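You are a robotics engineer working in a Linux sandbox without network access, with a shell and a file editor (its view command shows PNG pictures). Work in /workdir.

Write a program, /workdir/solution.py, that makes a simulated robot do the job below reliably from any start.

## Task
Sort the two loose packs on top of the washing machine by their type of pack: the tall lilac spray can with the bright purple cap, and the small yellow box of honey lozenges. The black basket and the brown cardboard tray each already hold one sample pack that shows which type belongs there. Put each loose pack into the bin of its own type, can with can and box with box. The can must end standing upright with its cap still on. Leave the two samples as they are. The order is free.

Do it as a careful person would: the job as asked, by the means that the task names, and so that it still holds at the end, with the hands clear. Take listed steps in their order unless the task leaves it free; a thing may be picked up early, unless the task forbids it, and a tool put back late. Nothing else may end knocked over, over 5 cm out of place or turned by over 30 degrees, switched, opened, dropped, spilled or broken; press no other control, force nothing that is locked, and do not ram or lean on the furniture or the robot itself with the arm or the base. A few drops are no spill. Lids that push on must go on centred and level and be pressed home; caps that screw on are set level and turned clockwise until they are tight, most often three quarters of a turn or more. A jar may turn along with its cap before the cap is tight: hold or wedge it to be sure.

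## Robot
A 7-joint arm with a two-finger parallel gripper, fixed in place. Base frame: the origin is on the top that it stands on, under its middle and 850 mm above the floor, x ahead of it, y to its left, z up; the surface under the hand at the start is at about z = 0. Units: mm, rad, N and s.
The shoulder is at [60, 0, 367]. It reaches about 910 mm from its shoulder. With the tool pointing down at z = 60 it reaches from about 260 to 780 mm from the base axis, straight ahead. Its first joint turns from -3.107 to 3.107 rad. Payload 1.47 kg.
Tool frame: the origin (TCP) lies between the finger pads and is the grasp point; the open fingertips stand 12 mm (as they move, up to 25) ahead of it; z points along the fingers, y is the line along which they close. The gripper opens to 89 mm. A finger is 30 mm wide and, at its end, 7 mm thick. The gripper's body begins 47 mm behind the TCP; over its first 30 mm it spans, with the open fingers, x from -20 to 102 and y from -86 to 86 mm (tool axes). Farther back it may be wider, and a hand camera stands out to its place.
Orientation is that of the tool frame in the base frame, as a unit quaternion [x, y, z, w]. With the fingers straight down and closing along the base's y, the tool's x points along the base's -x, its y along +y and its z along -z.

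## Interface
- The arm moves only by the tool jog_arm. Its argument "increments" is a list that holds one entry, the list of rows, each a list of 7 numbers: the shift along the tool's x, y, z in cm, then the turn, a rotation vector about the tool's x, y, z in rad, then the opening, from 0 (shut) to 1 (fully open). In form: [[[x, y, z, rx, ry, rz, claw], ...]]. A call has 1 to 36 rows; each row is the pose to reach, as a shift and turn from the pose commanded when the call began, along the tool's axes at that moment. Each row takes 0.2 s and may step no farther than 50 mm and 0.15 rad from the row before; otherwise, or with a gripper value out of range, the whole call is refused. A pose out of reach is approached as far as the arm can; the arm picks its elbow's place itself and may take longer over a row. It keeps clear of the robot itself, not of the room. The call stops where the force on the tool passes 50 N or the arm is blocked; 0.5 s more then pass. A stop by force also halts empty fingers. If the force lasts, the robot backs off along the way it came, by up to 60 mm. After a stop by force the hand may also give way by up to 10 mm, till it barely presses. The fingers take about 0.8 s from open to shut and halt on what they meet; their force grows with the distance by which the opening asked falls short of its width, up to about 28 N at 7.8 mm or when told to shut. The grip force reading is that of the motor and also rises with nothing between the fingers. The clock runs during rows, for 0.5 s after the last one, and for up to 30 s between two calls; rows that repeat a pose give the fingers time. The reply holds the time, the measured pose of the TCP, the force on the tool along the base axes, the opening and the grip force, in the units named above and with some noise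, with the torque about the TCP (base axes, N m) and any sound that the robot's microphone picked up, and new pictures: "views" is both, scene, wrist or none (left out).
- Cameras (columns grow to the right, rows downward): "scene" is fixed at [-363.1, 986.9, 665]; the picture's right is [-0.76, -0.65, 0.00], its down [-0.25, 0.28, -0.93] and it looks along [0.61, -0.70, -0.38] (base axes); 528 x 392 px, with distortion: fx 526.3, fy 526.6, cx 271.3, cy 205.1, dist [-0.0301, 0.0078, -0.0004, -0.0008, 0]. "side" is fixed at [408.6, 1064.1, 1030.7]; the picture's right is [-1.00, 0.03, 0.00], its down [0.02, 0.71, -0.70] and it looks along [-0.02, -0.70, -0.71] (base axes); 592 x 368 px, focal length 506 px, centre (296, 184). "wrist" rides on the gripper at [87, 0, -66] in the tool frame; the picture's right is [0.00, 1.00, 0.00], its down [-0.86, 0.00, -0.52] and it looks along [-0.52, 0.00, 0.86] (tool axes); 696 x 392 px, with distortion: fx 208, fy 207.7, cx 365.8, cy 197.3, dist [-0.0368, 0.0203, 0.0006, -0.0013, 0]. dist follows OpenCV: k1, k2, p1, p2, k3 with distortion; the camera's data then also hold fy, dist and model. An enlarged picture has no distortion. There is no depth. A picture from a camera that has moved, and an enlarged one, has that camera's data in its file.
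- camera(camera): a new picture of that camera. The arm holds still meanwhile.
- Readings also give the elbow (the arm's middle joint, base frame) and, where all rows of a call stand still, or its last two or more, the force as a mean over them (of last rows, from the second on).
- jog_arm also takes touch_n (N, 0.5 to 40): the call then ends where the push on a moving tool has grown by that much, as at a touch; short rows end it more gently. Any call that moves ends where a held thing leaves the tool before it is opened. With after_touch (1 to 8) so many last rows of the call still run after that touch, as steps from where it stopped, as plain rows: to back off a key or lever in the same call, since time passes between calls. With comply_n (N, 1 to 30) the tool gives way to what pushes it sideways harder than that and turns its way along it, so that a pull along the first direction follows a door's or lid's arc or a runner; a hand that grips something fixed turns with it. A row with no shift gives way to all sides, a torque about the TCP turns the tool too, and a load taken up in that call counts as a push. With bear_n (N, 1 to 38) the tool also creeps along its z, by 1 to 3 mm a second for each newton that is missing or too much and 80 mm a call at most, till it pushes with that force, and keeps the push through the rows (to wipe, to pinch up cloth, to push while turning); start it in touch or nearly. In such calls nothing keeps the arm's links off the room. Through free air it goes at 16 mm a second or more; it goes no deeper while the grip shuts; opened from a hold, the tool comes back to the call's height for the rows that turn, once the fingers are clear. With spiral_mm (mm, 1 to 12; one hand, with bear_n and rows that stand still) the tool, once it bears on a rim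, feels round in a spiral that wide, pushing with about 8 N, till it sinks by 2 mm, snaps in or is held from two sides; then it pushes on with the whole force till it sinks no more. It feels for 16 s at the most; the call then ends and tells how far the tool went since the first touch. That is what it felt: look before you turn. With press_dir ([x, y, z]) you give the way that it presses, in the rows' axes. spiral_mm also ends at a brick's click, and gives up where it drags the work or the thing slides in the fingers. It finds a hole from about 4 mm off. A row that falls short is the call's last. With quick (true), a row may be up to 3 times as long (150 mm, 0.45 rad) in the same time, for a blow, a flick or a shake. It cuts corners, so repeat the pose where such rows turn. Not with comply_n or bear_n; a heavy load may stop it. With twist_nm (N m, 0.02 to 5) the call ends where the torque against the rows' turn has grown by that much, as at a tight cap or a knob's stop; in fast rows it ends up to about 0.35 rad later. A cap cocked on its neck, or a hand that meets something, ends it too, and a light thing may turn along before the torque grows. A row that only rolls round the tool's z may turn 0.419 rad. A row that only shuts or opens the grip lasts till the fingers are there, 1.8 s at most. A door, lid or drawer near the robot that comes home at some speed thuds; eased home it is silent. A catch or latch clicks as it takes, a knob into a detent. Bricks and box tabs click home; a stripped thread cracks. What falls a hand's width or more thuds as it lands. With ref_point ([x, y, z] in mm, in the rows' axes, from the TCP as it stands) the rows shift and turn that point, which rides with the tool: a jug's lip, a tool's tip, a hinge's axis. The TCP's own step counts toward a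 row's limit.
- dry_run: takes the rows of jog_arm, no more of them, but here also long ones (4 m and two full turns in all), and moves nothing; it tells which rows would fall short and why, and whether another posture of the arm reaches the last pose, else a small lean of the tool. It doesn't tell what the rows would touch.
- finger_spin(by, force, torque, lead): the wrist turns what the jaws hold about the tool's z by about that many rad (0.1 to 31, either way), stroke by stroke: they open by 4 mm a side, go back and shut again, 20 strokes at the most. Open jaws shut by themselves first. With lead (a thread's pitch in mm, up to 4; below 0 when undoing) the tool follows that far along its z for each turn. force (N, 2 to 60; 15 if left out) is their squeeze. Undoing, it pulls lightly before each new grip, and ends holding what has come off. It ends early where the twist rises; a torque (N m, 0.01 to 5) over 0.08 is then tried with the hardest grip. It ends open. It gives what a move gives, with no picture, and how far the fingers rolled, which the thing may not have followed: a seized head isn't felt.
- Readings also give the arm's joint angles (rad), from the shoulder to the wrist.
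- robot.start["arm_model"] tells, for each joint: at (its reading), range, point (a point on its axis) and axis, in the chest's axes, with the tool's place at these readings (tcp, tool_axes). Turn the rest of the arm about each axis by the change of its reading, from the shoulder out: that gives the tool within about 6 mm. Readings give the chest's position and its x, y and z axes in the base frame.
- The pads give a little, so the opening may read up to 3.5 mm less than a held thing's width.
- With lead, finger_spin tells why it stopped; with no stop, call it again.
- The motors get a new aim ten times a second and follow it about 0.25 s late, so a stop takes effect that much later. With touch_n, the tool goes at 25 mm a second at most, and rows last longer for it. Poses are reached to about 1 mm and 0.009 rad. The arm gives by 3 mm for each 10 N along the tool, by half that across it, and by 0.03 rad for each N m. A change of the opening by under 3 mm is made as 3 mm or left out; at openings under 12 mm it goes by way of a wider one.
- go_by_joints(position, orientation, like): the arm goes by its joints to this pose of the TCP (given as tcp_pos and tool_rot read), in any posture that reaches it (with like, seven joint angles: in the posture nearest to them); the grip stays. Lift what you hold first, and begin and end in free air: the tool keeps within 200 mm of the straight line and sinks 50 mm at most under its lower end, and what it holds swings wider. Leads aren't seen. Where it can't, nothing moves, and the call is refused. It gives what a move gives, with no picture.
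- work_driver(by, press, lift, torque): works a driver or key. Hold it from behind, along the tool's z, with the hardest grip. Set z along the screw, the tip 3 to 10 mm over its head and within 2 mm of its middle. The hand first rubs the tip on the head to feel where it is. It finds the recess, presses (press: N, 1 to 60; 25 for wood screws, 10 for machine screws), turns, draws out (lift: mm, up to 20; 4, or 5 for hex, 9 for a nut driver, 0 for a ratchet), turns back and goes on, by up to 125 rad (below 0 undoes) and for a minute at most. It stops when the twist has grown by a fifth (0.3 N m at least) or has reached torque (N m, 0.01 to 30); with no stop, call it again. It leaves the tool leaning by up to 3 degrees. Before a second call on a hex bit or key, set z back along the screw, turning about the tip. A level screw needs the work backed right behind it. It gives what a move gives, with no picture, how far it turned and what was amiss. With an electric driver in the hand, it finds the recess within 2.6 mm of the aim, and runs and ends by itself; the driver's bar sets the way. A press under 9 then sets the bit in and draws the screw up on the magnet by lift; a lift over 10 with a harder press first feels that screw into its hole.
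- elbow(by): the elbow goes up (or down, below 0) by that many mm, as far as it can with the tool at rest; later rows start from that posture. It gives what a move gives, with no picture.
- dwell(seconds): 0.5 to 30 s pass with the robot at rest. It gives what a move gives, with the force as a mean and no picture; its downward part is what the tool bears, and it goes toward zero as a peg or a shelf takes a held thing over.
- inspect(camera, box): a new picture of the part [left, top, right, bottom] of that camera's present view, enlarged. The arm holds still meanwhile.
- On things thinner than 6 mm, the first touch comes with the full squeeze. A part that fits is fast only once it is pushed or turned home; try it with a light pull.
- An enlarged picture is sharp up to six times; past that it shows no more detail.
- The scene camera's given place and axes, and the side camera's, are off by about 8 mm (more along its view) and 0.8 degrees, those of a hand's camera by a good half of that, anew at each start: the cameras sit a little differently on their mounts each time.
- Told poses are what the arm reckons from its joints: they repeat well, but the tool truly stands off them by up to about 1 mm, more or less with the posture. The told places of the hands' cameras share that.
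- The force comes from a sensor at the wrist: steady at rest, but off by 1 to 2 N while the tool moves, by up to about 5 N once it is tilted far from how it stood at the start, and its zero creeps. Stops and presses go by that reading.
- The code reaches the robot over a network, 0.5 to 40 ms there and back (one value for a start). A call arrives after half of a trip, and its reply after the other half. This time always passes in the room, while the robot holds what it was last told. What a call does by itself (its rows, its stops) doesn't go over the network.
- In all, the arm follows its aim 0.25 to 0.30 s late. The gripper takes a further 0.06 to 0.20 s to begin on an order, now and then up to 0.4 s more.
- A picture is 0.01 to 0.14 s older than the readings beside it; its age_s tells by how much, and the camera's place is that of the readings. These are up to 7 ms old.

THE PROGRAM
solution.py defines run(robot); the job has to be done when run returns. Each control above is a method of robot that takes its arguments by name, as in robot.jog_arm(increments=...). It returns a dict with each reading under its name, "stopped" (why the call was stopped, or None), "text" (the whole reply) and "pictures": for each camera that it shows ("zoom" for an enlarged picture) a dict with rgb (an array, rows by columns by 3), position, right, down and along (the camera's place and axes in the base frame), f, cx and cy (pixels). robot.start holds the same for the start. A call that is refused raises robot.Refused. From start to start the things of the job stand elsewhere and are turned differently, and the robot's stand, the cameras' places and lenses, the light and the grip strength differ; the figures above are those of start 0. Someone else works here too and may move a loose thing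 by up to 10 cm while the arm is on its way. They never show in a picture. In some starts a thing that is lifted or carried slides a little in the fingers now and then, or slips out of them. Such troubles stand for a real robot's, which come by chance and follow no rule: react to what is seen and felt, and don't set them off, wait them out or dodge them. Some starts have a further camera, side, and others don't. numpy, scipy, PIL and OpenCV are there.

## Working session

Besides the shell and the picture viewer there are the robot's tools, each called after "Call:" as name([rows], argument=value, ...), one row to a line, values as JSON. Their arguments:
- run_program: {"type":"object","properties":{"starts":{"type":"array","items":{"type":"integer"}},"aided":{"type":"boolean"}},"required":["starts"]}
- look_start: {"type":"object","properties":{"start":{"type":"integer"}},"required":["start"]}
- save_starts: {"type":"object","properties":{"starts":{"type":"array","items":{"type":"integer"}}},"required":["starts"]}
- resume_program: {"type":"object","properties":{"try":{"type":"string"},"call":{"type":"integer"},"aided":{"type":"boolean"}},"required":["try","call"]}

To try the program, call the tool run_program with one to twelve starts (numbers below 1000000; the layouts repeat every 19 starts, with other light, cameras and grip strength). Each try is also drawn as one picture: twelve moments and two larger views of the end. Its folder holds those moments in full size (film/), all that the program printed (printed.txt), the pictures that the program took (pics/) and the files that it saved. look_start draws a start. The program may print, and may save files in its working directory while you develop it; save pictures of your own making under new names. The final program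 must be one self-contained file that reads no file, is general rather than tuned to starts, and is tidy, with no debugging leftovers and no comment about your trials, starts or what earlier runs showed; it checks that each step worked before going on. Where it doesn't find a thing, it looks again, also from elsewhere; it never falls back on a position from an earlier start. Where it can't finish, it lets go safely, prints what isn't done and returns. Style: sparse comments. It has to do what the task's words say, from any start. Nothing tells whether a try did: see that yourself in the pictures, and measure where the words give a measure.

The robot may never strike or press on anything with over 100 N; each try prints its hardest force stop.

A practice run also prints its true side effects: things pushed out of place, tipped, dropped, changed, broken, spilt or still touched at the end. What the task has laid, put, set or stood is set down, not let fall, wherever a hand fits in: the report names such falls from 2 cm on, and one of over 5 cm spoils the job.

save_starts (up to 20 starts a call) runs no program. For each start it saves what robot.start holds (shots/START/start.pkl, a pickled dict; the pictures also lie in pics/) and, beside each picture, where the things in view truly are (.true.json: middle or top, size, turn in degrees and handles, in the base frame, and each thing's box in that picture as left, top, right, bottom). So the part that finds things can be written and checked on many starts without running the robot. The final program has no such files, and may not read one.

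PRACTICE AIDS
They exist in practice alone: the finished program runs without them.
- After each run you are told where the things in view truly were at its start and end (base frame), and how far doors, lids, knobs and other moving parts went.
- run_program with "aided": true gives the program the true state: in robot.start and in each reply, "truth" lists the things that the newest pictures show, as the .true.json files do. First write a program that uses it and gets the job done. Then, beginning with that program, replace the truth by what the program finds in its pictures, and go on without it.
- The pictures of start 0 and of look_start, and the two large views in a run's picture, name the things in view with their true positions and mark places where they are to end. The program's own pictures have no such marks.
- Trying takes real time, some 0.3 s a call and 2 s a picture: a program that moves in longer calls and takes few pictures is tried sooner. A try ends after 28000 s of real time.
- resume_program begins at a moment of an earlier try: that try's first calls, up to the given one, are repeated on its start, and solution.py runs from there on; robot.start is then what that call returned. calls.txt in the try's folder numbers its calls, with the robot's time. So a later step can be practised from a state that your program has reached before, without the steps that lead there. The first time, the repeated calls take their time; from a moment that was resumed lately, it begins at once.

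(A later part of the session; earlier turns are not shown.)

Call:
run_program(starts=[104,105,106,107,108,109,110,111,112,114,115,118])

```text
start 104: the program ran to its end; ended at 184 s after 117 calls; force stops 0; side effects: none; picture: runs/030_start104/film.png
truly, at the start (base frame, mm): lozenge box middle [121.0, -421.0, 35.0], turned -87.0 degrees; black basket top [364.0, -340.0, 3.0], turned -90.0 degrees; air freshener can middle [203.0, -154.0, 106.0], turned 91.0 degrees; air freshener can cap middle [203.0, -154.0, 220.0], turned 91.0 degrees; washer cold valve middle [454.0, -250.0, 170.0], turned to 90.0 degrees (shut 0.0, open 90.0); washer hot valve middle [454.0, -110.0, 170.0], turned to 90.0 degrees (shut 0.0, open 90.0); toiletry basket middle [364.0, -340.0, 59.0], turned -90.0 degrees; disinfectant can cap middle [344.0, 60.0, 179.0], turned -90.0 degrees; stain powder tub middle [353.0, -470.0, 586.0], turned -88.0 degrees; face mask box middle [389.0, -390.0, 49.0], turned -90.0 degrees; bulb tray middle [344.0, -40.0, 18.0], turned -90.0 degrees; disinfectant can middle [344.0, 60.0, 87.0], turned -90.0 degrees
truly, at the end (base frame, mm): lozenge box middle [363.0, -293.0, 39.0], turned -46.0 degrees; black basket top [364.0, -340.0, 3.0], turned -90.0 degrees; air freshener can middle [342.0, -57.0, 110.0], turned 84.0 degrees; bulb tray top [344.0, -40.0, 3.0], turned -90.0 degrees; washer cold valve middle [454.0, -250.0, 170.0], turned to 90.0 degrees (shut 0.0, open 90.0); toiletry basket middle [364.0, -340.0, 59.0], turned -90.0 degrees; face mask box middle [389.0, -390.0, 49.0], turned -90.0 degrees; washer hot valve middle [454.0, -110.0, 170.0], turned to 90.0 degrees (shut 0.0, open 90.0); air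 freshener can cap middle [342.0, -57.0, 224.0], turned 84.0 degrees; stain powder tub middle [353.0, -470.0, 586.0], turned -88.0 degrees; bulb tray middle [344.0, -40.0, 18.0], turned -90.0 degrees; handkerchief middle [122.0, -671.0, 1.0], its own corners [[-13.0, -547.0, 1.0], [-29.0, -768.0, 1.0], [250.0, -789.0, 1.0], [266.0, -569.0, 1.0]], 100% lying open; disinfectant can cap middle [344.0, 60.0, 179.0], turned -90.0 degrees
truly, parts that move: washer cold valve turns from 0 (shut) to 90 (open) degrees: 90 at the start, 90 to 90 on the way, 90 at the end; washer hot valve turns from 0 (shut) to 90 (open) degrees: 90 at the start, 90 to 90 on the way, 90 at the end; washing machine soap drawer slides from 0 (shut) to 200 (open) mm: 0 at the start, 0 to 0 on the way, 0 at the end
The box is in its bin.
The can is in its bin.

start 105: the program ran to its end; ended at 195 s after 120 calls; force stops 0; side effects: none; picture: runs/030_start105/film.png
truly, at the start (base frame, mm): lozenge box middle [322.0, -257.0, 35.0], turned -177.0 degrees; black basket top [419.0, -61.0, 3.0], turned -45.0 degrees; air freshener can middle [81.0, -198.0, 106.0], turned -36.0 degrees; bulb tray top [186.0, 155.0, 3.0], turned -47.0 degrees; washer cold valve middle [498.0, 145.0, 170.0], turned to 90.0 degrees (shut 0.0, open 90.0); washer hot valve middle [399.0, 244.0, 170.0], turned to 90.0 degrees (shut 0.0, open 90.0); toiletry basket middle [419.0, -61.0, 59.0], turned -45.0 degrees; face mask box middle [472.0, -79.0, 49.0], turned -45.0 degrees; bulb tray middle [186.0, 155.0, 18.0], turned -47.0 degrees; disinfectant can cap middle [128.0, 263.0, 179.0], turned -32.0 degrees; disinfectant can middle [128.0, 263.0, 87.0], turned -32.0 degrees;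 air freshener can cap middle [81.0, -198.0, 220.0], turned -36.0 degrees
truly, at the end (base frame, mm): lozenge box middle [379.0, -23.0, 39.0], turned 7.0 degrees; black basket top [420.0, -61.0, 3.0], turned -45.0 degrees; air freshener can middle [217.0, 116.0, 110.0], turned -44.0 degrees; bulb tray top [186.0, 155.0, 3.0], turned -47.0 degrees; face mask box middle [473.0, -79.0, 49.0], turned -45.0 degrees; toiletry basket middle [420.0, -61.0, 59.0], turned -45.0 degrees; handkerchief middle [561.0, -388.0, 1.0], its own corners [[378.0, -396.0, 1.0], [523.0, -563.0, 1.0], [735.0, -381.0, 1.0], [590.0, -214.0, 1.0]], 100% lying open
truly, parts that move: washer cold valve turns from 0 (shut) to 90 (open) degrees: 90 at the start, 90 to 90 on the way, 90 at the end; washer hot valve turns from 0 (shut) to 90 (open) degrees: 90 at the start, 90 to 90 on the way, 90 at the end; washing machine program dial turns from 0 (shut) to 315 (open) degrees: 0 at the start, 0 to 0 on the way, 0 at the end; washing machine soap drawer slides from 0 (shut) to 200 (open) mm: 0 at the start, 0 to 0 on the way, 0 at the end
The box is in its bin.
The can is in its bin.

start 106: the program ran to its end; ended at 182 s after 100 calls; force stops 0; side effects: none; picture: runs/030_start106/film.png
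truly, at the start (base frame, mm): lozenge box middle [190.0, 159.0, 35.0], turned -43.0 degrees; black basket top [366.0, 144.0, 3.0], turned -135.0 degrees; air freshener can middle [310.0, 380.0, 106.0], turned 129.0 degrees; bulb tray top [563.0, 370.0, 3.0], turned -135.0 degrees; air freshener can cap middle [310.0, 380.0, 220.0], turned 129.0 degrees; toiletry basket middle [366.0, 144.0, 59.0], turned -135.0 degrees; face mask box middle [348.0, 91.0, 49.0], turned -135.0 degrees; washing machine power button middle [179.0, 344.0, -89.0], slid to -0.0 (shut 0.0, open 2.0); washing machine start button middle [105.0, 270.0, -89.0], slid to -0.0 (shut 0.0, open 2.0); washing machine program dial middle [283.0, 459.0, -73.0], turned to 0.0 degrees (shut 0.0, open 315.0)
truly, at the end (base frame, mm): lozenge box middle [402.0, 175.0, 39.0], turned 7.0 degrees; black basket top [366.0, 144.0, 3.0], turned -135.0 degrees; air freshener can middle [531.0, 335.0, 110.0], turned 82.0 degrees; air freshener can cap middle [531.0, 335.0, 224.0], turned 82.0 degrees; fabric softener bottle middle [650.0, 174.0, 653.0], turned -133.0 degrees; stain stick middle [320.0, -132.0, 580.0], turned -143.0 degrees; fabric softener bottle middle [749.0, 277.0, 653.0], turned -137.0 degrees; toiletry basket middle [366.0, 144.0, 59.0], turned -135.0 degrees; stain stick middle [354.0, -164.0, 580.0], turned -140.0 degrees; disinfectant can cap middle [634.0, 441.0, 179.0], turned -135.0 degrees; washer cold valve middle [639.0, -3.0, 170.0], turned to 90.0 degrees (shut 0.0, open 90.0); face mask box middle [348.0, 91.0, 49.0], turned -135.0 degrees; washer hot valve middle [738.0, 96.0, 170.0], turned to 90.0 degrees (shut 0.0, open 90.0)
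truly, parts that move: washing machine power button slides from 0 (shut) to 2 (open) mm: -0 at the start, -0 to -0 on the way, -0 at the end; washing machine start button slides from 0 (shut) to 2 (open) mm: -0 at the start, -0 to -0 on the way, -0 at the end; washing machine program dial turns from 0 (shut) to 315 (open) degrees: 0 at the start, 0 to 0 on the way, 0 at the end; tumble dryer water tank slides from 0 (shut) to 200 (open) mm: 0 at the start, 0 to 0 on the way, 0 at the end; tumble dryer program dial turns from 0 (shut) to 315 (open) degrees: 0 at the start, 0 to 0 on the way, 0 at the end; washer cold valve turns from 0 (shut) to 90 (open) degrees: 90 at the start, 90 to 90 on the way, 90 at the end; washer hot valve turns from 0 (shut) to 90 (open) degrees: 90 at the start, 90 to 90 on the way, 90 at the end; washing machine soap drawer slides from 0 (shut) to 200 (open) mm: 0 at the start, 0 to 0 on the way, 0 at the end
The box is in its bin.
The can is in its bin.

start 107: the program ran to its end; ended at 774 s after 447 calls; force stops 0; side effects: none; picture: runs/030_start107/film.png
truly, at the start (base frame, mm): lozenge box middle [373.0, 179.0, 35.0], turned -56.0 degrees; black basket top [479.0, 30.0, 3.0], turned -135.0 degrees; air freshener can middle [407.0, 337.0, 106.0], turned -126.0 degrees; bulb tray top [677.0, 257.0, 3.0], turned -135.0 degrees; air freshener can cap middle [407.0, 337.0, 220.0], turned -126.0 degrees; disinfectant can cap middle [747.0, 328.0, 179.0], turned -135.0 degrees; disinfectant can middle [747.0, 328.0, 87.0], turned -135.0 degrees; washing machine program dial middle [283.0, 459.0, -73.0], turned to 0.0 degrees (shut 0.0, open 315.0); toiletry basket middle [479.0, 30.0, 59.0], turned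 -135.0 degrees; bulb tray middle [677.0, 257.0, 18.0], turned -135.0 degrees; wool wash bottle middle [567.0, 95.0, 623.0], turned -134.0 degrees; washing machine soap drawer middle [476.0, 522.0, -80.0], slid to 0.0 (shut 0.0, open 200.0); fabric softener bottle middle [650.0, 174.0, 653.0], turned -133.0 degrees; washer hot valve middle [738.0, 96.0, 170.0], turned to 90.0 degrees (shut 0.0, open 90.0); washer cold valve middle [639.0, -3.0, 170.0], turned to 90.0 degrees (shut 0.0, open 90.0); stain powder tub middle [500.0, 2.0, 586.0], turned -136.0 degrees
truly, at the end (base frame, mm): lozenge box middle [515.0, 71.0, 47.0], turned 121.0 degrees; air freshener can middle [633.0, 207.0, 110.0], turned -141.0 degrees; bulb tray top [677.0, 257.0, 3.0], turned -135.0 degrees; air freshener can cap middle [633.0, 207.0, 224.0], turned -141.0 degrees; disinfectant can cap middle [748.0, 328.0, 179.0], turned -135.0 degrees; disinfectant can middle [748.0, 328.0, 87.0], turned -135.0 degrees; washer hot valve middle [738.0, 96.0, 170.0], turned to 90.0 degrees (shut 0.0, open 90.0); bulb tray middle [677.0, 257.0, 18.0], turned -135.0 degrees; fabric softener bottle middle [749.0, 277.0, 653.0], turned -137.0 degrees; washer cold valve middle [639.0, -3.0, 170.0], turned to 90.0 degrees (shut 0.0, open 90.0); fabric softener bottle middle [650.0, 174.0, 653.0], turned -133.0 degrees; wool wash bottle middle [567.0, 95.0, 623.0], turned -134.0 degrees; toiletry basket middle [479.0, 31.0, 59.0], turned -135.0 degrees; stain powder tub middle [500.0, 2.0, 586.0], turned -136.0 degrees; hand soap bottle middle [1025.0, 375.0, 547.0], turned -145.0 degrees
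truly, parts that move: washing machine program dial turns from 0 (shut) to 315 (open) degrees: 0 at the start, 0 to 0 on the way, 0 at the end; washing machine soap drawer slides from 0 (shut) to 200 (open) mm: 0 at the start, 0 to 0 on the way, 0 at the end; washer hot valve turns from 0 (shut) to 90 (open) degrees: 90 at the start, 90 to 90 on the way, 90 at the end; washer cold valve turns from 0 (shut) to 90 (open) degrees: 90 at the start, 90 to 90 on the way, 90 at the end; washing machine power button slides from 0 (shut) to 2 (open) mm: -0 at the start, -0 to -0 on the way, -0 at the end; washing machine start button slides from 0 (shut) to 2 (open) mm: -0 at the start, -0 to -0 on the way, -0 at the end; tumble dryer water tank slides from 0 (shut) to 200 (open) mm: 0 at the start, 0 to 0 on the way, 0 at the end
Looking again: stopped in row 10: the held thing left the tool; the commanded pose is now the measured one
Looking again: stopped in row 4: the held thing left the tool; the commanded pose is now the measured one
Looking again: stopped in row 5: the held thing left the tool; the commanded pose is now the measured one
Looking again: the pack has slid in the fingers
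Looking again: stopped in row 4: the held thing left the tool; the commanded pose is now the measured one
The box is in its bin.
The can is in its bin.

start 108: the program ran to its end; ended at 193 s after 123 calls; force stops 0; side effects: none; picture: runs/030_start108/film.png
truly, at the start (base frame, mm): lozenge box middle [91.0, -300.0, 35.0], turned 12.0 degrees; black basket top [376.0, -340.0, 3.0], turned -90.0 degrees; air freshener can middle [45.0, -207.0, 106.0], turned 86.0 degrees; bulb tray top [356.0, -40.0, 3.0], turned -90.0 degrees; washer cold valve middle [454.0, -250.0, 170.0], turned to 90.0 degrees (shut 0.0, open 90.0); washer hot valve middle [454.0, -110.0, 170.0], turned to 90.0 degrees (shut 0.0, open 90.0); toiletry basket middle [376.0, -340.0, 59.0], turned -90.0 degrees; face mask box middle [401.0, -390.0, 49.0], turned -90.0 degrees; air freshener can cap middle [45.0, -207.0, 220.0], turned 86.0 degrees; bulb tray middle [356.0, -40.0, 18.0], turned -90.0 degrees; disinfectant can cap middle [356.0, 60.0, 179.0], turned -90.0 degrees; disinfectant can middle [356.0, 60.0, 87.0], turned -90.0 degrees; stain powder tub middle [352.0, -346.0, 586.0], turned -91.0 degrees; wool wash bottle middle [334.0, -233.0, 623.0], turned -89.0 degrees; wool wash bottle middle [411.0, -235.0, 623.0], turned -89.0 degrees; fabric softener bottle middle [337.0, -118.0, 653.0], turned -88.0 degrees
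truly, at the end (base frame, mm): lozenge box middle [373.0, -292.0, 39.0], turned 137.0 degrees; black basket top [376.0, -340.0, 3.0], turned -90.0 degrees; air freshener can middle [351.0, -89.0, 110.0], turned 64.0 degrees; bulb tray top [356.0, -40.0, 3.0], turned -90.0 degrees; air freshener can cap middle [351.0, -89.0, 224.0], turned 64.0 degrees; washer cold valve middle [454.0, -250.0, 170.0], turned to 90.0 degrees (shut 0.0, open 90.0); toiletry basket middle [376.0, -340.0, 59.0], turned -90.0 degrees; stain powder tub middle [352.0, -346.0, 586.0], turned -91.0 degrees; face mask box middle [401.0, -390.0, 49.0], turned -90.0 degrees; washer hot valve middle [454.0, -110.0, 170.0], turned to 90.0 degrees (shut 0.0, open 90.0); wool wash bottle middle [334.0, -233.0, 623.0], turned -89.0 degrees; stain powder tub middle [353.0, -470.0, 586.0], turned -88.0 degrees; stain powder tub cap middle [352.0, -346.0, 637.0], turned -91.0 degrees; wool wash bottle middle [411.0, -235.0, 623.0], turned -89.0 degrees; stain stick middle [320.0, -567.0, 580.0], turned -98.0 degrees; fabric softener bottle middle [337.0, -118.0, 653.0], turned -88.0 degrees
truly, parts that move: washer cold valve turns from 0 (shut) to 90 (open) degrees: 90 at the start, 90 to 90 on the way, 90 at the end; washer hot valve turns from 0 (shut) to 90 (open) degrees: 90 at the start, 90 to 90 on the way, 90 at the end; washing machine program dial turns from 0 (shut) to 315 (open) degrees: 0 at the start, 0 to 0 on the way, 0 at the end; washing machine soap drawer slides from 0 (shut) to 200 (open) mm: 0 at the start, 0 to 0 on the way, 0 at the end; tumble dryer water tank slides from 0 (shut) to 200 (open) mm: 0 at the start, 0 to 0 on the way, 0 at the end
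The box is in its bin.
The can is in its bin.

start 109: the program ran to its end; ended at 162 s after 96 calls; force stops 0; side effects: none; picture: runs/030_start109/film.png
truly, at the start (base frame, mm): lozenge box middle [254.0, 345.0, 35.0], turned 141.0 degrees; black basket top [336.0, 173.0, 3.0], turned -135.0 degrees; air freshener can middle [362.0, 437.0, 106.0], turned -120.0 degrees; bulb tray top [534.0, 400.0, 3.0], turned -135.0 degrees; air freshener can cap middle [362.0, 437.0, 220.0], turned -120.0 degrees; toiletry basket middle [336.0, 173.0, 59.0], turned -135.0 degrees; disinfectant can cap middle [604.0, 470.0, 179.0], turned -135.0 degrees; washing machine program dial middle [283.0, 459.0, -73.0], turned to 0.0 degrees (shut 0.0, open 315.0); face mask box middle [318.0, 120.0, 49.0], turned -135.0 degrees; washing machine power button middle [179.0, 344.0, -89.0], slid to -0.0 (shut 0.0, open 2.0); bulb tray middle [534.0, 400.0, 18.0], turned -135.0 degrees; disinfectant can middle [604.0, 470.0, 87.0], turned -135.0 degrees
truly, at the end (base frame, mm): lozenge box middle [369.0, 213.0, 39.0], turned -174.0 degrees; black basket top [336.0, 173.0, 3.0], turned -135.0 degrees; air freshener can middle [493.0, 355.0, 110.0], turned -161.0 degrees; bulb tray top [534.0, 400.0, 3.0], turned -135.0 degrees; face mask box middle [318.0, 120.0, 49.0], turned -135.0 degrees; toiletry basket middle [336.0, 173.0, 59.0], turned -135.0 degrees; air freshener can cap middle [493.0, 355.0, 224.0], turned -161.0 degrees; wool wash bottle middle [567.0, 95.0, 623.0], turned -134.0 degrees; washer cold valve middle [639.0, -3.0, 170.0], turned to 90.0 degrees (shut 0.0, open 90.0); handkerchief middle [107.0, -66.0, 1.0], its own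 corners [[99.0, 117.0, 1.0], [-68.0, -28.0, 1.0], [114.0, -240.0, 1.0], [281.0, -95.0, 1.0]], 100% lying open
truly, parts that move: washing machine program dial turns from 0 (shut) to 315 (open) degrees: 0 at the start, 0 to 0 on the way, 0 at the end; washing machine power button slides from 0 (shut) to 2 (open) mm: -0 at the start, -0 to -0 on the way, -0 at the end; washing machine start button slides from 0 (shut) to 2 (open) mm: -0 at the start, -0 to -0 on the way, -0 at the end; washing machine soap drawer slides from 0 (shut) to 200 (open) mm: 0 at the start, 0 to 0 on the way, 0 at the end; tumble dryer water tank slides from 0 (shut) to 200 (open) mm: 0 at the start, 0 to 0 on the way, 0 at the end; washer cold valve turns from 0 (shut) to 90 (open) degrees: 90 at the start, 90 to 90 on the way, 90 at the end; washer hot valve turns from 0 (shut) to 90 (open) degrees: 90 at the start, 90 to 90 on the way, 90 at the end
The box is in its bin.
The can is in its bin.

start 110: the program ran to its end; ended at 179 s after 119 calls; force stops 0; side effects: none; picture: runs/030_start110/film.png
truly, at the start (base frame, mm): lozenge box middle [269.0, 307.0, 35.0], turned 98.0 degrees; black basket top [336.0, 173.0, 3.0], turned -135.0 degrees; air freshener can middle [365.0, 434.0, 106.0], turned 79.0 degrees; bulb tray top [534.0, 400.0, 3.0], turned -135.0 degrees; air freshener can cap middle [365.0, 434.0, 220.0], turned 79.0 degrees; washer cold valve middle [604.0, 32.0, 170.0], turned to 90.0 degrees (shut 0.0, open 90.0); disinfectant can cap middle [605.0, 470.0, 179.0], turned -135.0 degrees; washer hot valve middle [703.0, 131.0, 170.0], turned to 90.0 degrees (shut 0.0, open 90.0); wool wash bottle middle [531.0, 130.0, 623.0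], turned -134.0 degrees; toiletry basket middle [336.0, 173.0, 59.0], turned -135.0 degrees; stain powder tub middle [464.0, 37.0, 586.0], turned -136.0 degrees; fabric softener bottle middle [615.0, 209.0, 653.0], turned -133.0 degrees; face mask box middle [318.0, 120.0, 49.0], turned -135.0 degrees; disinfectant can middle [605.0, 470.0, 87.0], turned -135.0 degrees; bulb tray middle [534.0, 400.0, 18.0], turned -135.0 degrees; stain powder tub cap middle [464.0, 37.0, 637.0], turned -136.0 degrees
truly, at the end (base frame, mm): lozenge box middle [371.0, 204.0, 39.0], turned -171.0 degrees; air freshener can middle [537.0, 398.0, 110.0], turned 43.0 degrees; air freshener can cap middle [537.0, 398.0, 224.0], turned 43.0 degrees; fabric softener bottle middle [615.0, 209.0, 653.0], turned -133.0 degrees; wool wash bottle middle [531.0, 130.0, 623.0], turned -134.0 degrees; fabric softener bottle middle [714.0, 312.0, 653.0], turned -137.0 degrees; disinfectant can cap middle [605.0, 470.0, 179.0], turned -135.0 degrees; stain powder tub middle [464.0, 37.0, 586.0], turned -136.0 degrees; stain powder tub cap middle [464.0, 37.0, 637.0], turned -136.0 degrees; disinfectant can middle [605.0, 470.0, 87.0], turned -135.0 degrees; washer hot valve middle [703.0, 131.0, 170.0], turned to 90.0 degrees (shut 0.0, open 90.0); washer cold valve middle [604.0, 32.0, 170.0], turned to 90.0 degrees (shut 0.0, open 90.0); stain powder tub middle [377.0, -52.0, 586.0], turned -133.0 degrees; bulb tray middle [534.0, 400.0, 18.0], turned -135.0 degrees
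truly, parts that move: washer cold valve turns from 0 (shut) to 90 (open) degrees: 90 at the start, 90 to 90 on the way, 90 at the end; washer hot valve turns from 0 (shut) to 90 (open) degrees: 90 at the start, 90 to 90 on the way, 90 at the end; washing machine program dial turns from 0 (shut) to 315 (open) degrees: 0 at the start, 0 to 0 on the way, 0 at the end; washing machine power button slides from 0 (shut) to 2 (open) mm: -0 at the start, -0 to -0 on the way, -0 at the end; washing machine soap drawer slides from 0 (shut) to 200 (open) mm: 0 at the start, 0 to 0 on the way, 0 at the end; washing machine start button slides from 0 (shut) to 2 (open) mm: -0 at the start, -0 to -0 on the way, -0 at the end; tumble dryer water tank slides from 0 (shut) to 200 (open) mm: 0 at the start, 0 to 0 on the way, 0 at the end
The box is in its bin.
The can is in its bin.

start 111: the program ran to its end; ended at 186 s after 96 calls; force stops 0; side effects: none; picture: runs/030_start111/film.png
truly, at the start (base frame, mm): lozenge box middle [298.0, 262.0, 35.0], turned -133.0 degrees; black basket top [364.0, 145.0, 3.0], turned -135.0 degrees; air freshener can middle [335.0, 358.0, 106.0], turned -115.0 degrees; bulb tray top [562.0, 371.0, 3.0], turned -135.0 degrees; face mask box middle [346.0, 92.0, 49.0], turned -135.0 degrees; toiletry basket middle [364.0, 145.0, 59.0], turned -135.0 degrees; air freshener can cap middle [335.0, 358.0, 220.0], turned -115.0 degrees; washer cold valve middle [639.0, -3.0, 170.0], turned to 90.0 degrees (shut 0.0, open 90.0); handkerchief middle [107.0, -66.0, 1.0], its own corners [[99.0, 117.0, 1.0], [-68.0, -28.0, 1.0], [114.0, -240.0, 1.0], [281.0, -95.0, 1.0]], 100% lying open; stain powder tub middle [413.0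, -87.0, 586.0], turned -133.0 degrees; stain powder tub middle [500.0, 2.0, 586.0], turned -136.0 degrees; wool wash bottle middle [567.0, 95.0, 623.0], turned -134.0 degrees; washer hot valve middle [738.0, 96.0, 170.0], turned to 90.0 degrees (shut 0.0, open 90.0)
truly, at the end (base frame, mm): lozenge box middle [398.0, 185.0, 39.0], turned -176.0 degrees; air freshener can middle [529.0, 333.0, 110.0], turned -150.0 degrees; bulb tray top [562.0, 371.0, 3.0], turned -135.0 degrees; air freshener can cap middle [529.0, 333.0, 224.0], turned -150.0 degrees; disinfectant can cap middle [633.0, 442.0, 179.0], turned -135.0 degrees; fabric softener bottle middle [650.0, 174.0, 653.0], turned -133.0 degrees; fabric softener bottle middle [749.0, 277.0, 653.0], turned -137.0 degrees; wool wash bottle middle [567.0, 95.0, 623.0], turned -134.0 degrees; disinfectant can middle [633.0, 442.0, 87.0], turned -135.0 degrees; stain powder tub middle [500.0, 2.0, 586.0], turned -136.0 degrees; bulb tray middle [562.0, 371.0, 18.0], turned -135.0 degrees
truly, parts that move: washer cold valve turns from 0 (shut) to 90 (open) degrees: 90 at the start, 90 to 90 on the way, 90 at the end; washer hot valve turns from 0 (shut) to 90 (open) degrees: 90 at the start, 90 to 90 on the way, 90 at the end; washing machine program dial turns from 0 (shut) to 315 (open) degrees: 0 at the start, 0 to 0 on the way, 0 at the end; washing machine soap drawer slides from 0 (shut) to 200 (open) mm: 0 at the start, 0 to 0 on the way, 0 at the end; tumble dryer water tank slides from 0 (shut) to 200 (open) mm: 0 at the start, 0 to 0 on the way, 0 at the end
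The box is in its bin.
The can is in its bin.

start 112: the program ran to its end; ended at 187 s after 122 calls; force stops 0; side effects: none; picture: runs/030_start112/film.png
truly, at the start (base frame, mm): lozenge box middle [12.0, -328.0, 35.0], turned -49.0 degrees; black basket top [337.0, -340.0, 3.0], turned -90.0 degrees; air freshener can middle [114.0, -213.0, 106.0], turned -41.0 degrees; bulb tray top [317.0, -40.0, 3.0], turned -90.0 degrees; air freshener can cap middle [114.0, -213.0, 220.0], turned -41.0 degrees; toiletry basket middle [337.0, -340.0, 59.0], turned -90.0 degrees; face mask box middle [362.0, -390.0, 49.0], turned -90.0 degrees; washer cold valve middle [454.0, -250.0, 170.0], turned to 90.0 degrees (shut 0.0, open 90.0); stain powder tub middle [352.0, -346.0, 586.0], turned -91.0 degrees; washer hot valve middle [454.0, -110.0, 170.0], turned to 90.0 degrees (shut 0.0, open 90.0); stain powder tub middle [353.0, -470.0, 586.0], turned -88.0 degrees; wool wash bottle middle [334.0, -233.0, 623.0], turned -89.0 degrees; handkerchief middle [122.0, -671.0, 1.0], its own corners [[-13.0, -547.0, 1.0], [-29.0, -768.0, 1.0], [250.0, -789.0, 1.0], [266.0, -569.0, 1.0]], 100% lying open; bulb tray middle [317.0, -40.0, 18.0], turned -90.0 degrees; stain powder tub cap middle [352.0, -346.0, 637.0], turned -91.0 degrees; disinfectant can cap middle [317.0, 60.0, 179.0], turned -90.0 degrees
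truly, at the end (base frame, mm): lozenge box middle [333.0, -288.0, 39.0], turned 51.0 degrees; black basket top [337.0, -340.0, 3.0], turned -90.0 degrees; air freshener can middle [326.0, -103.0, 110.0], turned -42.0 degrees; bulb tray top [317.0, -40.0, 3.0], turned -90.0 degrees; stain powder tub middle [352.0, -346.0, 586.0], turned -91.0 degrees; air freshener can cap middle [326.0, -103.0, 224.0], turned -42.0 degrees; wool wash bottle middle [334.0, -233.0, 623.0], turned -89.0 degrees; stain powder tub middle [353.0, -470.0, 586.0], turned -88.0 degrees; stain powder tub cap middle [352.0, -346.0, 637.0], turned -91.0 degrees; washer cold valve middle [454.0, -250.0, 170.0], turned to 90.0 degrees (shut 0.0, open 90.0); wool wash bottle middle [411.0, -235.0, 623.0], turned -89.0 degrees; toiletry basket middle [337.0, -340.0, 59.0], turned -90.0 degrees; face mask box middle [362.0, -390.0, 49.0], turned -90.0 degrees; fabric softener bottle middle [337.0, -118.0, 653.0], turned -88.0 degrees; washer hot valve middle [454.0, -110.0, 170.0], turned to 90.0 degrees (shut 0.0, open 90.0); wool wash bottle cap middle [334.0, -233.0, 710.0], turned -89.0 degrees
truly, parts that move: washer cold valve turns from 0 (shut) to 90 (open) degrees: 90 at the start, 90 to 90 on the way, 90 at the end; washer hot valve turns from 0 (shut) to 90 (open) degrees: 90 at the start, 90 to 90 on the way, 90 at the end; washing machine program dial turns from 0 (shut) to 315 (open) degrees: 0 at the start, 0 to 0 on the way, 0 at the end; tumble dryer water tank slides from 0 (shut) to 200 (open) mm: 0 at the start, 0 to 0 on the way, 0 at the end
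The box is in its bin.
The can is in its bin.

start 114: the program ran to its end; ended at 233 s after 150 calls; force stops 0; side effects: none; picture: runs/030_start114/film.png
truly, at the start (base frame, mm): lozenge box middle [233.0, 153.0, 35.0], turned 32.0 degrees; black basket top [513.0, -4.0, 3.0], turned -135.0 degrees; air freshener can middle [497.0, 288.0, 106.0], turned 24.0 degrees; bulb tray top [711.0, 222.0, 3.0], turned -135.0 degrees; face mask box middle [496.0, -57.0, 49.0], turned -135.0 degrees; toiletry basket middle [513.0, -4.0, 59.0], turned -135.0 degrees; washer cold valve middle [639.0, -3.0, 170.0], turned to 90.0 degrees (shut 0.0, open 90.0); handkerchief middle [107.0, -66.0, 1.0], its own corners [[99.0, 117.0, 1.0], [-68.0, -28.0, 1.0], [114.0, -240.0, 1.0], [281.0, -95.0, 1.0]], 100% lying open; air freshener can cap middle [497.0, 288.0, 220.0], turned 24.0 degrees; stain powder tub middle [500.0, 2.0, 586.0], turned -136.0 degrees; washer hot valve middle [738.0, 96.0, 170.0], turned to 90.0 degrees (shut 0.0, open 90.0); lint vacuum middle [103.0, -350.0, 26.0], turned -135.0 degrees
truly, at the end (base frame, mm): lozenge box middle [550.0, 28.0, 39.0], turned 94.0 degrees; black basket top [513.0, -4.0, 3.0], turned -135.0 degrees; air freshener can middle [666.0, 174.0, 110.0], turned 24.0 degrees; bulb tray top [711.0, 222.0, 3.0], turned -135.0 degrees; air freshener can cap middle [666.0, 174.0, 224.0], turned 24.0 degrees; washer hot valve middle [738.0, 96.0, 170.0], turned to 90.0 degrees (shut 0.0, open 90.0); disinfectant can cap middle [782.0, 293.0, 179.0], turned -135.0 degrees; washer cold valve middle [639.0, -3.0, 170.0], turned to 90.0 degrees (shut 0.0, open 90.0); wool wash bottle middle [567.0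, 95.0, 623.0], turned -134.0 degrees; fabric softener bottle middle [650.0, 174.0, 653.0], turned -133.0 degrees; disinfectant can middle [782.0, 293.0, 87.0], turned -135.0 degrees; stain powder tub middle [500.0, 2.0, 586.0], turned -136.0 degrees; fabric softener bottle middle [749.0, 277.0, 653.0], turned -137.0 degrees; bulb tray middle [711.0, 222.0, 18.0], turned -135.0 degrees; toiletry basket middle [513.0, -4.0, 59.0], turned -135.0 degrees; face mask box middle [496.0, -57.0, 49.0], turned -135.0 degrees
truly, parts that move: washer cold valve turns from 0 (shut) to 90 (open) degrees: 90 at the start, 90 to 90 on the way, 90 at the end; washer hot valve turns from 0 (shut) to 90 (open) degrees: 90 at the start, 90 to 90 on the way, 90 at the end; washing machine soap drawer slides from 0 (shut) to 200 (open) mm: 0 at the start, 0 to 0 on the way, 0 at the end; washing machine program dial turns from 0 (shut) to 315 (open) degrees: 0 at the start, 0 to 0 on the way, 0 at the end; washing machine power button slides from 0 (shut) to 2 (open) mm: -0 at the start, -0 to -0 on the way, -0 at the end; washing machine start button slides from 0 (shut) to 2 (open) mm: -0 at the start, -0 to -0 on the way, -0 at the end; tumble dryer water tank slides from 0 (shut) to 200 (open) mm: 0 at the start, 0 to 0 on the way, 0 at the end
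The box is in its bin.
The can is in its bin.

start 115: the program ran to its end; ended at 173 s after 101 calls; force stops 0; side effects: none; picture: runs/030_start115/film.png
truly, at the start (base frame, mm): lozenge box middle [266.0, 70.0, 35.0], turned 179.0 degrees; black basket top [360.0, -111.0, 3.0], turned 180.0 degrees; air freshener can middle [550.0, 95.0, 106.0], turned -137.0 degrees; bulb tray top [660.0, -91.0, 3.0], turned 180.0 degrees; face mask box middle [310.0, -136.0, 49.0], turned 180.0 degrees; toiletry basket middle [360.0, -111.0, 59.0], turned 180.0 degrees; washer cold valve middle [450.0, -404.0, 170.0], turned to 90.0 degrees (shut 0.0, open 90.0); stain powder tub middle [230.0, -304.0, 586.0], turned -178.0 degrees; stain powder tub middle [354.0, -302.0, 586.0], turned 179.0 degrees; stain powder tub cap middle [354.0, -302.0, 637.0], turned 179.0 degrees; handkerchief middle [29.0, -72.0, 1.0], its own corners [[153.0, 63.0, 1.0], [-68.0, 79.0, 1.0], [-90.0, -200.0, 1.0], [131.0, -216.0, 1.0]], 100% lying open; wool wash bottle middle [467.0, -284.0, 623.0], turned -179.0 degrees; spray starch can middle [67.0, -279.0, 624.0], turned 178.0 degrees; air freshener can cap middle [550.0, 95.0, 220.0], turned -137.0 degrees; washer hot valve middle [590.0, -404.0, 170.0], turned to 90.0 degrees (shut 0.0, open 90.0); wool wash bottle middle [465.0, -361.0, 623.0], turned -179.0 degrees
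truly, at the end (base frame, mm): lozenge box middle [412.0, -110.0, 39.0], turned 140.0 degrees; black basket top [360.0, -111.0, 3.0], turned 180.0 degrees; air freshener can middle [618.0, -92.0, 110.0], turned -176.0 degrees; bulb tray top [660.0, -91.0, 3.0], turned 180.0 degrees; washer cold valve middle [450.0, -404.0, 170.0], turned to 90.0 degrees (shut 0.0, open 90.0); air freshener can cap middle [618.0, -92.0, 224.0], turned -176.0 degrees; washer hot valve middle [590.0, -404.0, 170.0], turned to 90.0 degrees (shut 0.0, open 90.0); toiletry basket middle [360.0, -111.0, 59.0], turned 180.0 degrees; face mask box middle [310.0, -136.0, 49.0], turned 180.0 degrees; stain powder tub middle [354.0, -302.0, 586.0], turned 179.0 degrees; wool wash bottle middle [467.0, -284.0, 623.0], turned -179.0 degrees; disinfectant can cap middle [760.0, -91.0, 179.0], turned 180.0 degrees; bulb tray middle [660.0, -91.0, 18.0], turned 180.0 degrees; wool wash bottle middle [465.0, -361.0, 623.0], turned -179.0 degrees; disinfectant can middle [760.0, -91.0, 87.0], turned 180.0 degrees; stain powder tub middle [230.0, -304.0, 586.0], turned -178.0 degrees
truly, parts that move: washer cold valve turns from 0 (shut) to 90 (open) degrees: 90 at the start, 90 to 90 on the way, 90 at the end; washer hot valve turns from 0 (shut) to 90 (open) degrees: 90 at the start, 90 to 90 on the way, 90 at the end; washing machine program dial turns from 0 (shut) to 315 (open) degrees: 0 at the start, 0 to 0 on the way, 0 at the end; washing machine power button slides from 0 (shut) to 2 (open) mm: -0 at the start, -0 to -0 on the way, -0 at the end; washing machine start button slides from 0 (shut) to 2 (open) mm: -0 at the start, -0 to -0 on the way, -0 at the end; washing machine soap drawer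 slides from 0 (shut) to 200 (open) mm: 0 at the start, 0 to 0 on the way, 0 at the end; tumble dryer water tank slides from 0 (shut) to 200 (open) mm: 0 at the start, 0 to 0 on the way, 0 at the end
The box is in its bin.
The can is in its bin.

start 118: the program ran to its end; ended at 233 s after 136 calls; force stops 0; side effects: none; picture: runs/030_start118/film.png
truly, at the start (base frame, mm): lozenge box middle [155.0, -319.0, 35.0], turned 96.0 degrees; black basket top [350.0, -340.0, 3.0], turned -90.0 degrees; air freshener can middle [46.0, -215.0, 106.0], turned -65.0 degrees; bulb tray top [330.0, -40.0, 3.0], turned -90.0 degrees; disinfectant can cap middle [330.0, 60.0, 179.0], turned -90.0 degrees; washer hot valve middle [454.0, -110.0, 170.0], turned to 90.0 degrees (shut 0.0, open 90.0); disinfectant can middle [330.0, 60.0, 87.0], turned -90.0 degrees; bulb tray middle [330.0, -40.0, 18.0], turned -90.0 degrees; washer cold valve middle [454.0, -250.0, 170.0], turned to 90.0 degrees (shut 0.0, open 90.0); air freshener can cap middle [46.0, -215.0, 220.0], turned -65.0 degrees; toiletry basket middle [350.0, -340.0, 59.0], turned -90.0 degrees; face mask box middle [375.0, -390.0, 49.0], turned -90.0 degrees; stain powder tub middle [352.0, -346.0, 586.0], turned -91.0 degrees
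truly, at the end (base frame, mm): lozenge box middle [348.0, -287.0, 39.0], turned 137.0 degrees; black basket top [350.0, -340.0, 3.0], turned -90.0 degrees; air freshener can middle [335.0, -53.0, 110.0], turned -38.0 degrees; bulb tray top [330.0, -40.0, 3.0], turned -90.0 degrees; stain powder tub middle [352.0, -346.0, 586.0], turned -91.0 degrees; stain powder tub middle [353.0, -470.0, 586.0], turned -88.0 degrees; washer cold valve middle [454.0, -250.0, 170.0], turned to 90.0 degrees (shut 0.0, open 90.0); air freshener can cap middle [335.0, -53.0, 224.0], turned -38.0 degrees; toiletry basket middle [350.0, -340.0, 59.0], turned -90.0 degrees; face mask box middle [375.0, -390.0, 49.0], turned -90.0 degrees; washer hot valve middle [454.0, -110.0, 170.0], turned to 90.0 degrees (shut 0.0, open 90.0)
truly, parts that move: washer hot valve turns from 0 (shut) to 90 (open) degrees: 90 at the start, 90 to 90 on the way, 90 at the end; washer cold valve turns from 0 (shut) to 90 (open) degrees: 90 at the start, 90 to 90 on the way, 90 at the end; washing machine soap drawer slides from 0 (shut) to 200 (open) mm: 0 at the start, 0 to 0 on the way, 0 at the end; washing machine program dial turns from 0 (shut) to 315 (open) degrees: 0 at the start, 0 to 0 on the way, 0 at the end; tumble dryer water tank slides from 0 (shut) to 200 (open) mm: 0 at the start, 0 to 0 on the way, 0 at the end
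Looking again: stopped in row 9: the held thing left the tool; the commanded pose is now the measured one
The box is in its bin.
The can is in its bin.
```

```bash
cd /workdir && cmp solution.py runs/030_start118/solution.py && cmp solution.py final_v3.txt && echo "file unchanged"; python - <<'E'
import numpy as np,cv2
R={104:((342,-57),(344,-40),-90,(363,-293),(364,-340)),105:((217,116),(186,155),-47,(379,-23),(420,-61)),106:((531,335),(563,370),-135,(402,175),(366,144)),107:((633,207),(677,257),-135,(515,71),(479,31)),108:((351,-89),(356,-40),-90,(373,-292),(376,-340)),109:((493,355),(534,400),-135,(369,213),(336,173)),110:((537,398),(534,400),-135,(371,204),(336,173)),111:((529,333),(562,371),-135,(398,185),(364,145)),112:((326,-103),(317,-40),-90,(333,-288),(337,-340)),114:((666,174),(711,222),-135,(550,28),(513,-4)),115:((618,-92),(660,-91),180,(412,-110),(360,-111)),118:((335,-53),(330,-40),-90,(348,-287),(350,-340))}
def loc(p,c,a):
    a=np.radians(a);d=np.subtract(p,c);return np.abs([d@[np.cos(a),np.sin(a)],d@[-np.sin(a),np.cos(a)]])
print('can off tray middle, max',np.max([loc(r[0],r[1],r[2]) for r in R.values()],0).round(),'of 150x80; box off basket middle, max',np.max([loc(r[3],r[4],r[2]) for r in R.values()],0).round(),'of 125x74')
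ims=[cv2.resize(cv2.imread(f'runs/030_start{s}/film.png')[600:,640:],(380,238),interpolation=cv2.INTER_AREA) for s in R]
for i,s in zip(ims,R):cv2.putText(i,str(s),(2,18),0,.6,(0,0,255),2)
cv2.imwrite('m2.png',np.vstack([np.hstack(ims[k:k+4]) for k in(0,4,8)]))
cv2.imwrite('m3.png',cv2.resize(np.hstack([cv2.imread(f'runs/030_start{s}/film.png')[:600] for s in (107,118)]),None,fx=.7,fy=.7,interpolation=cv2.INTER_AREA))
E
```

```text
file unchanged
can off tray middle, max [66.  9.] of 150x80; box off basket middle, max [56.  5.] of 125x74
```

View /workdir/m2.png

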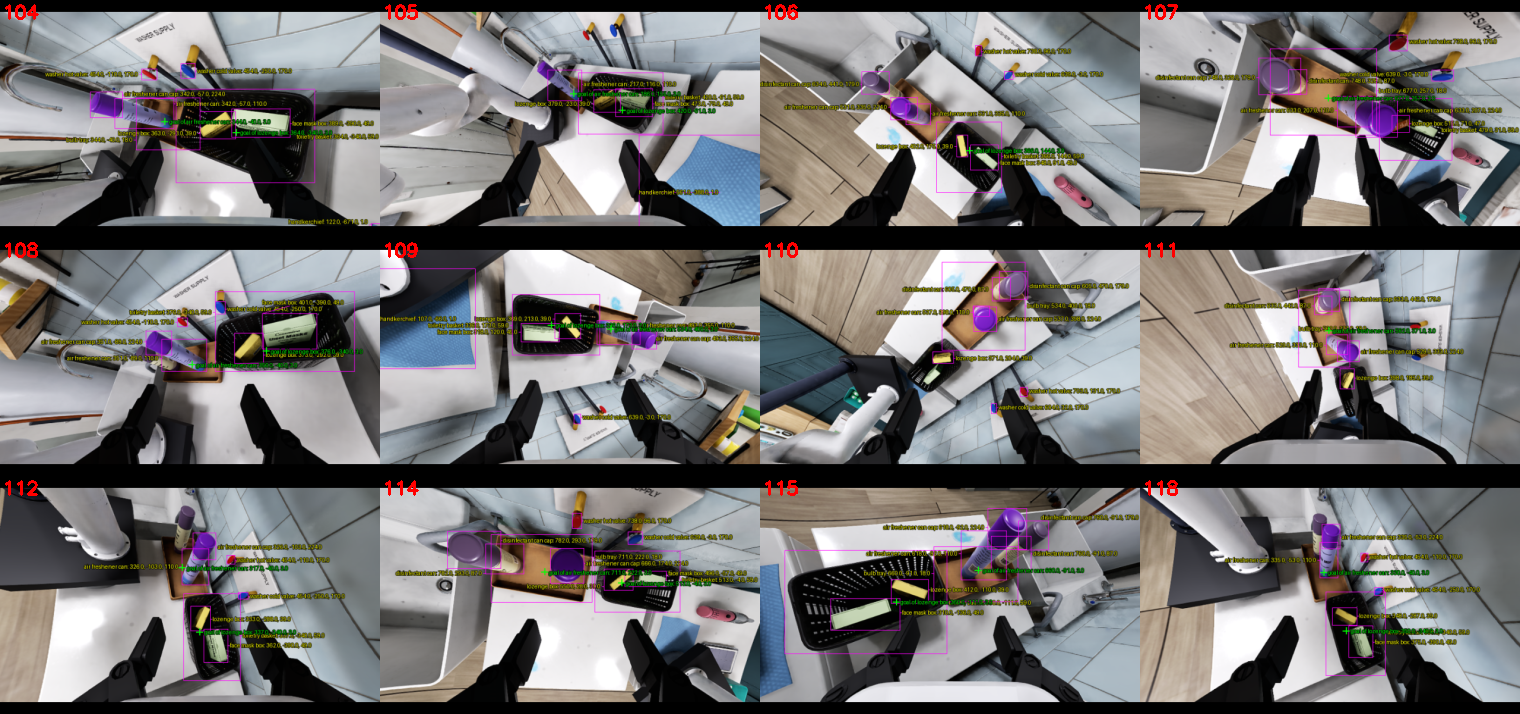

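View /workdir/m3.png

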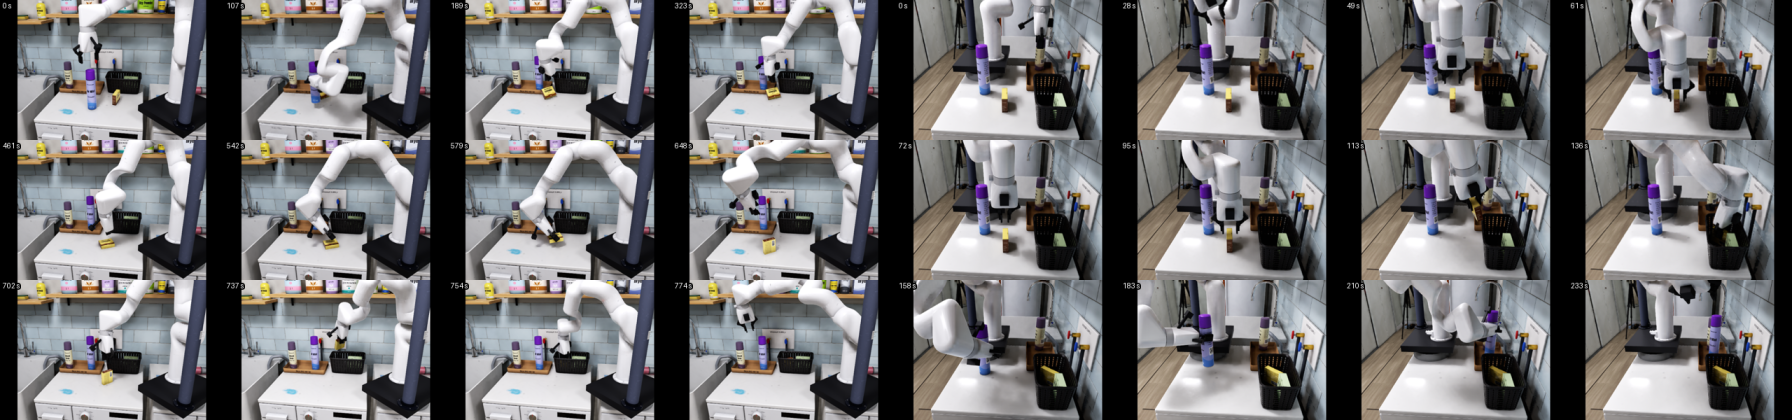

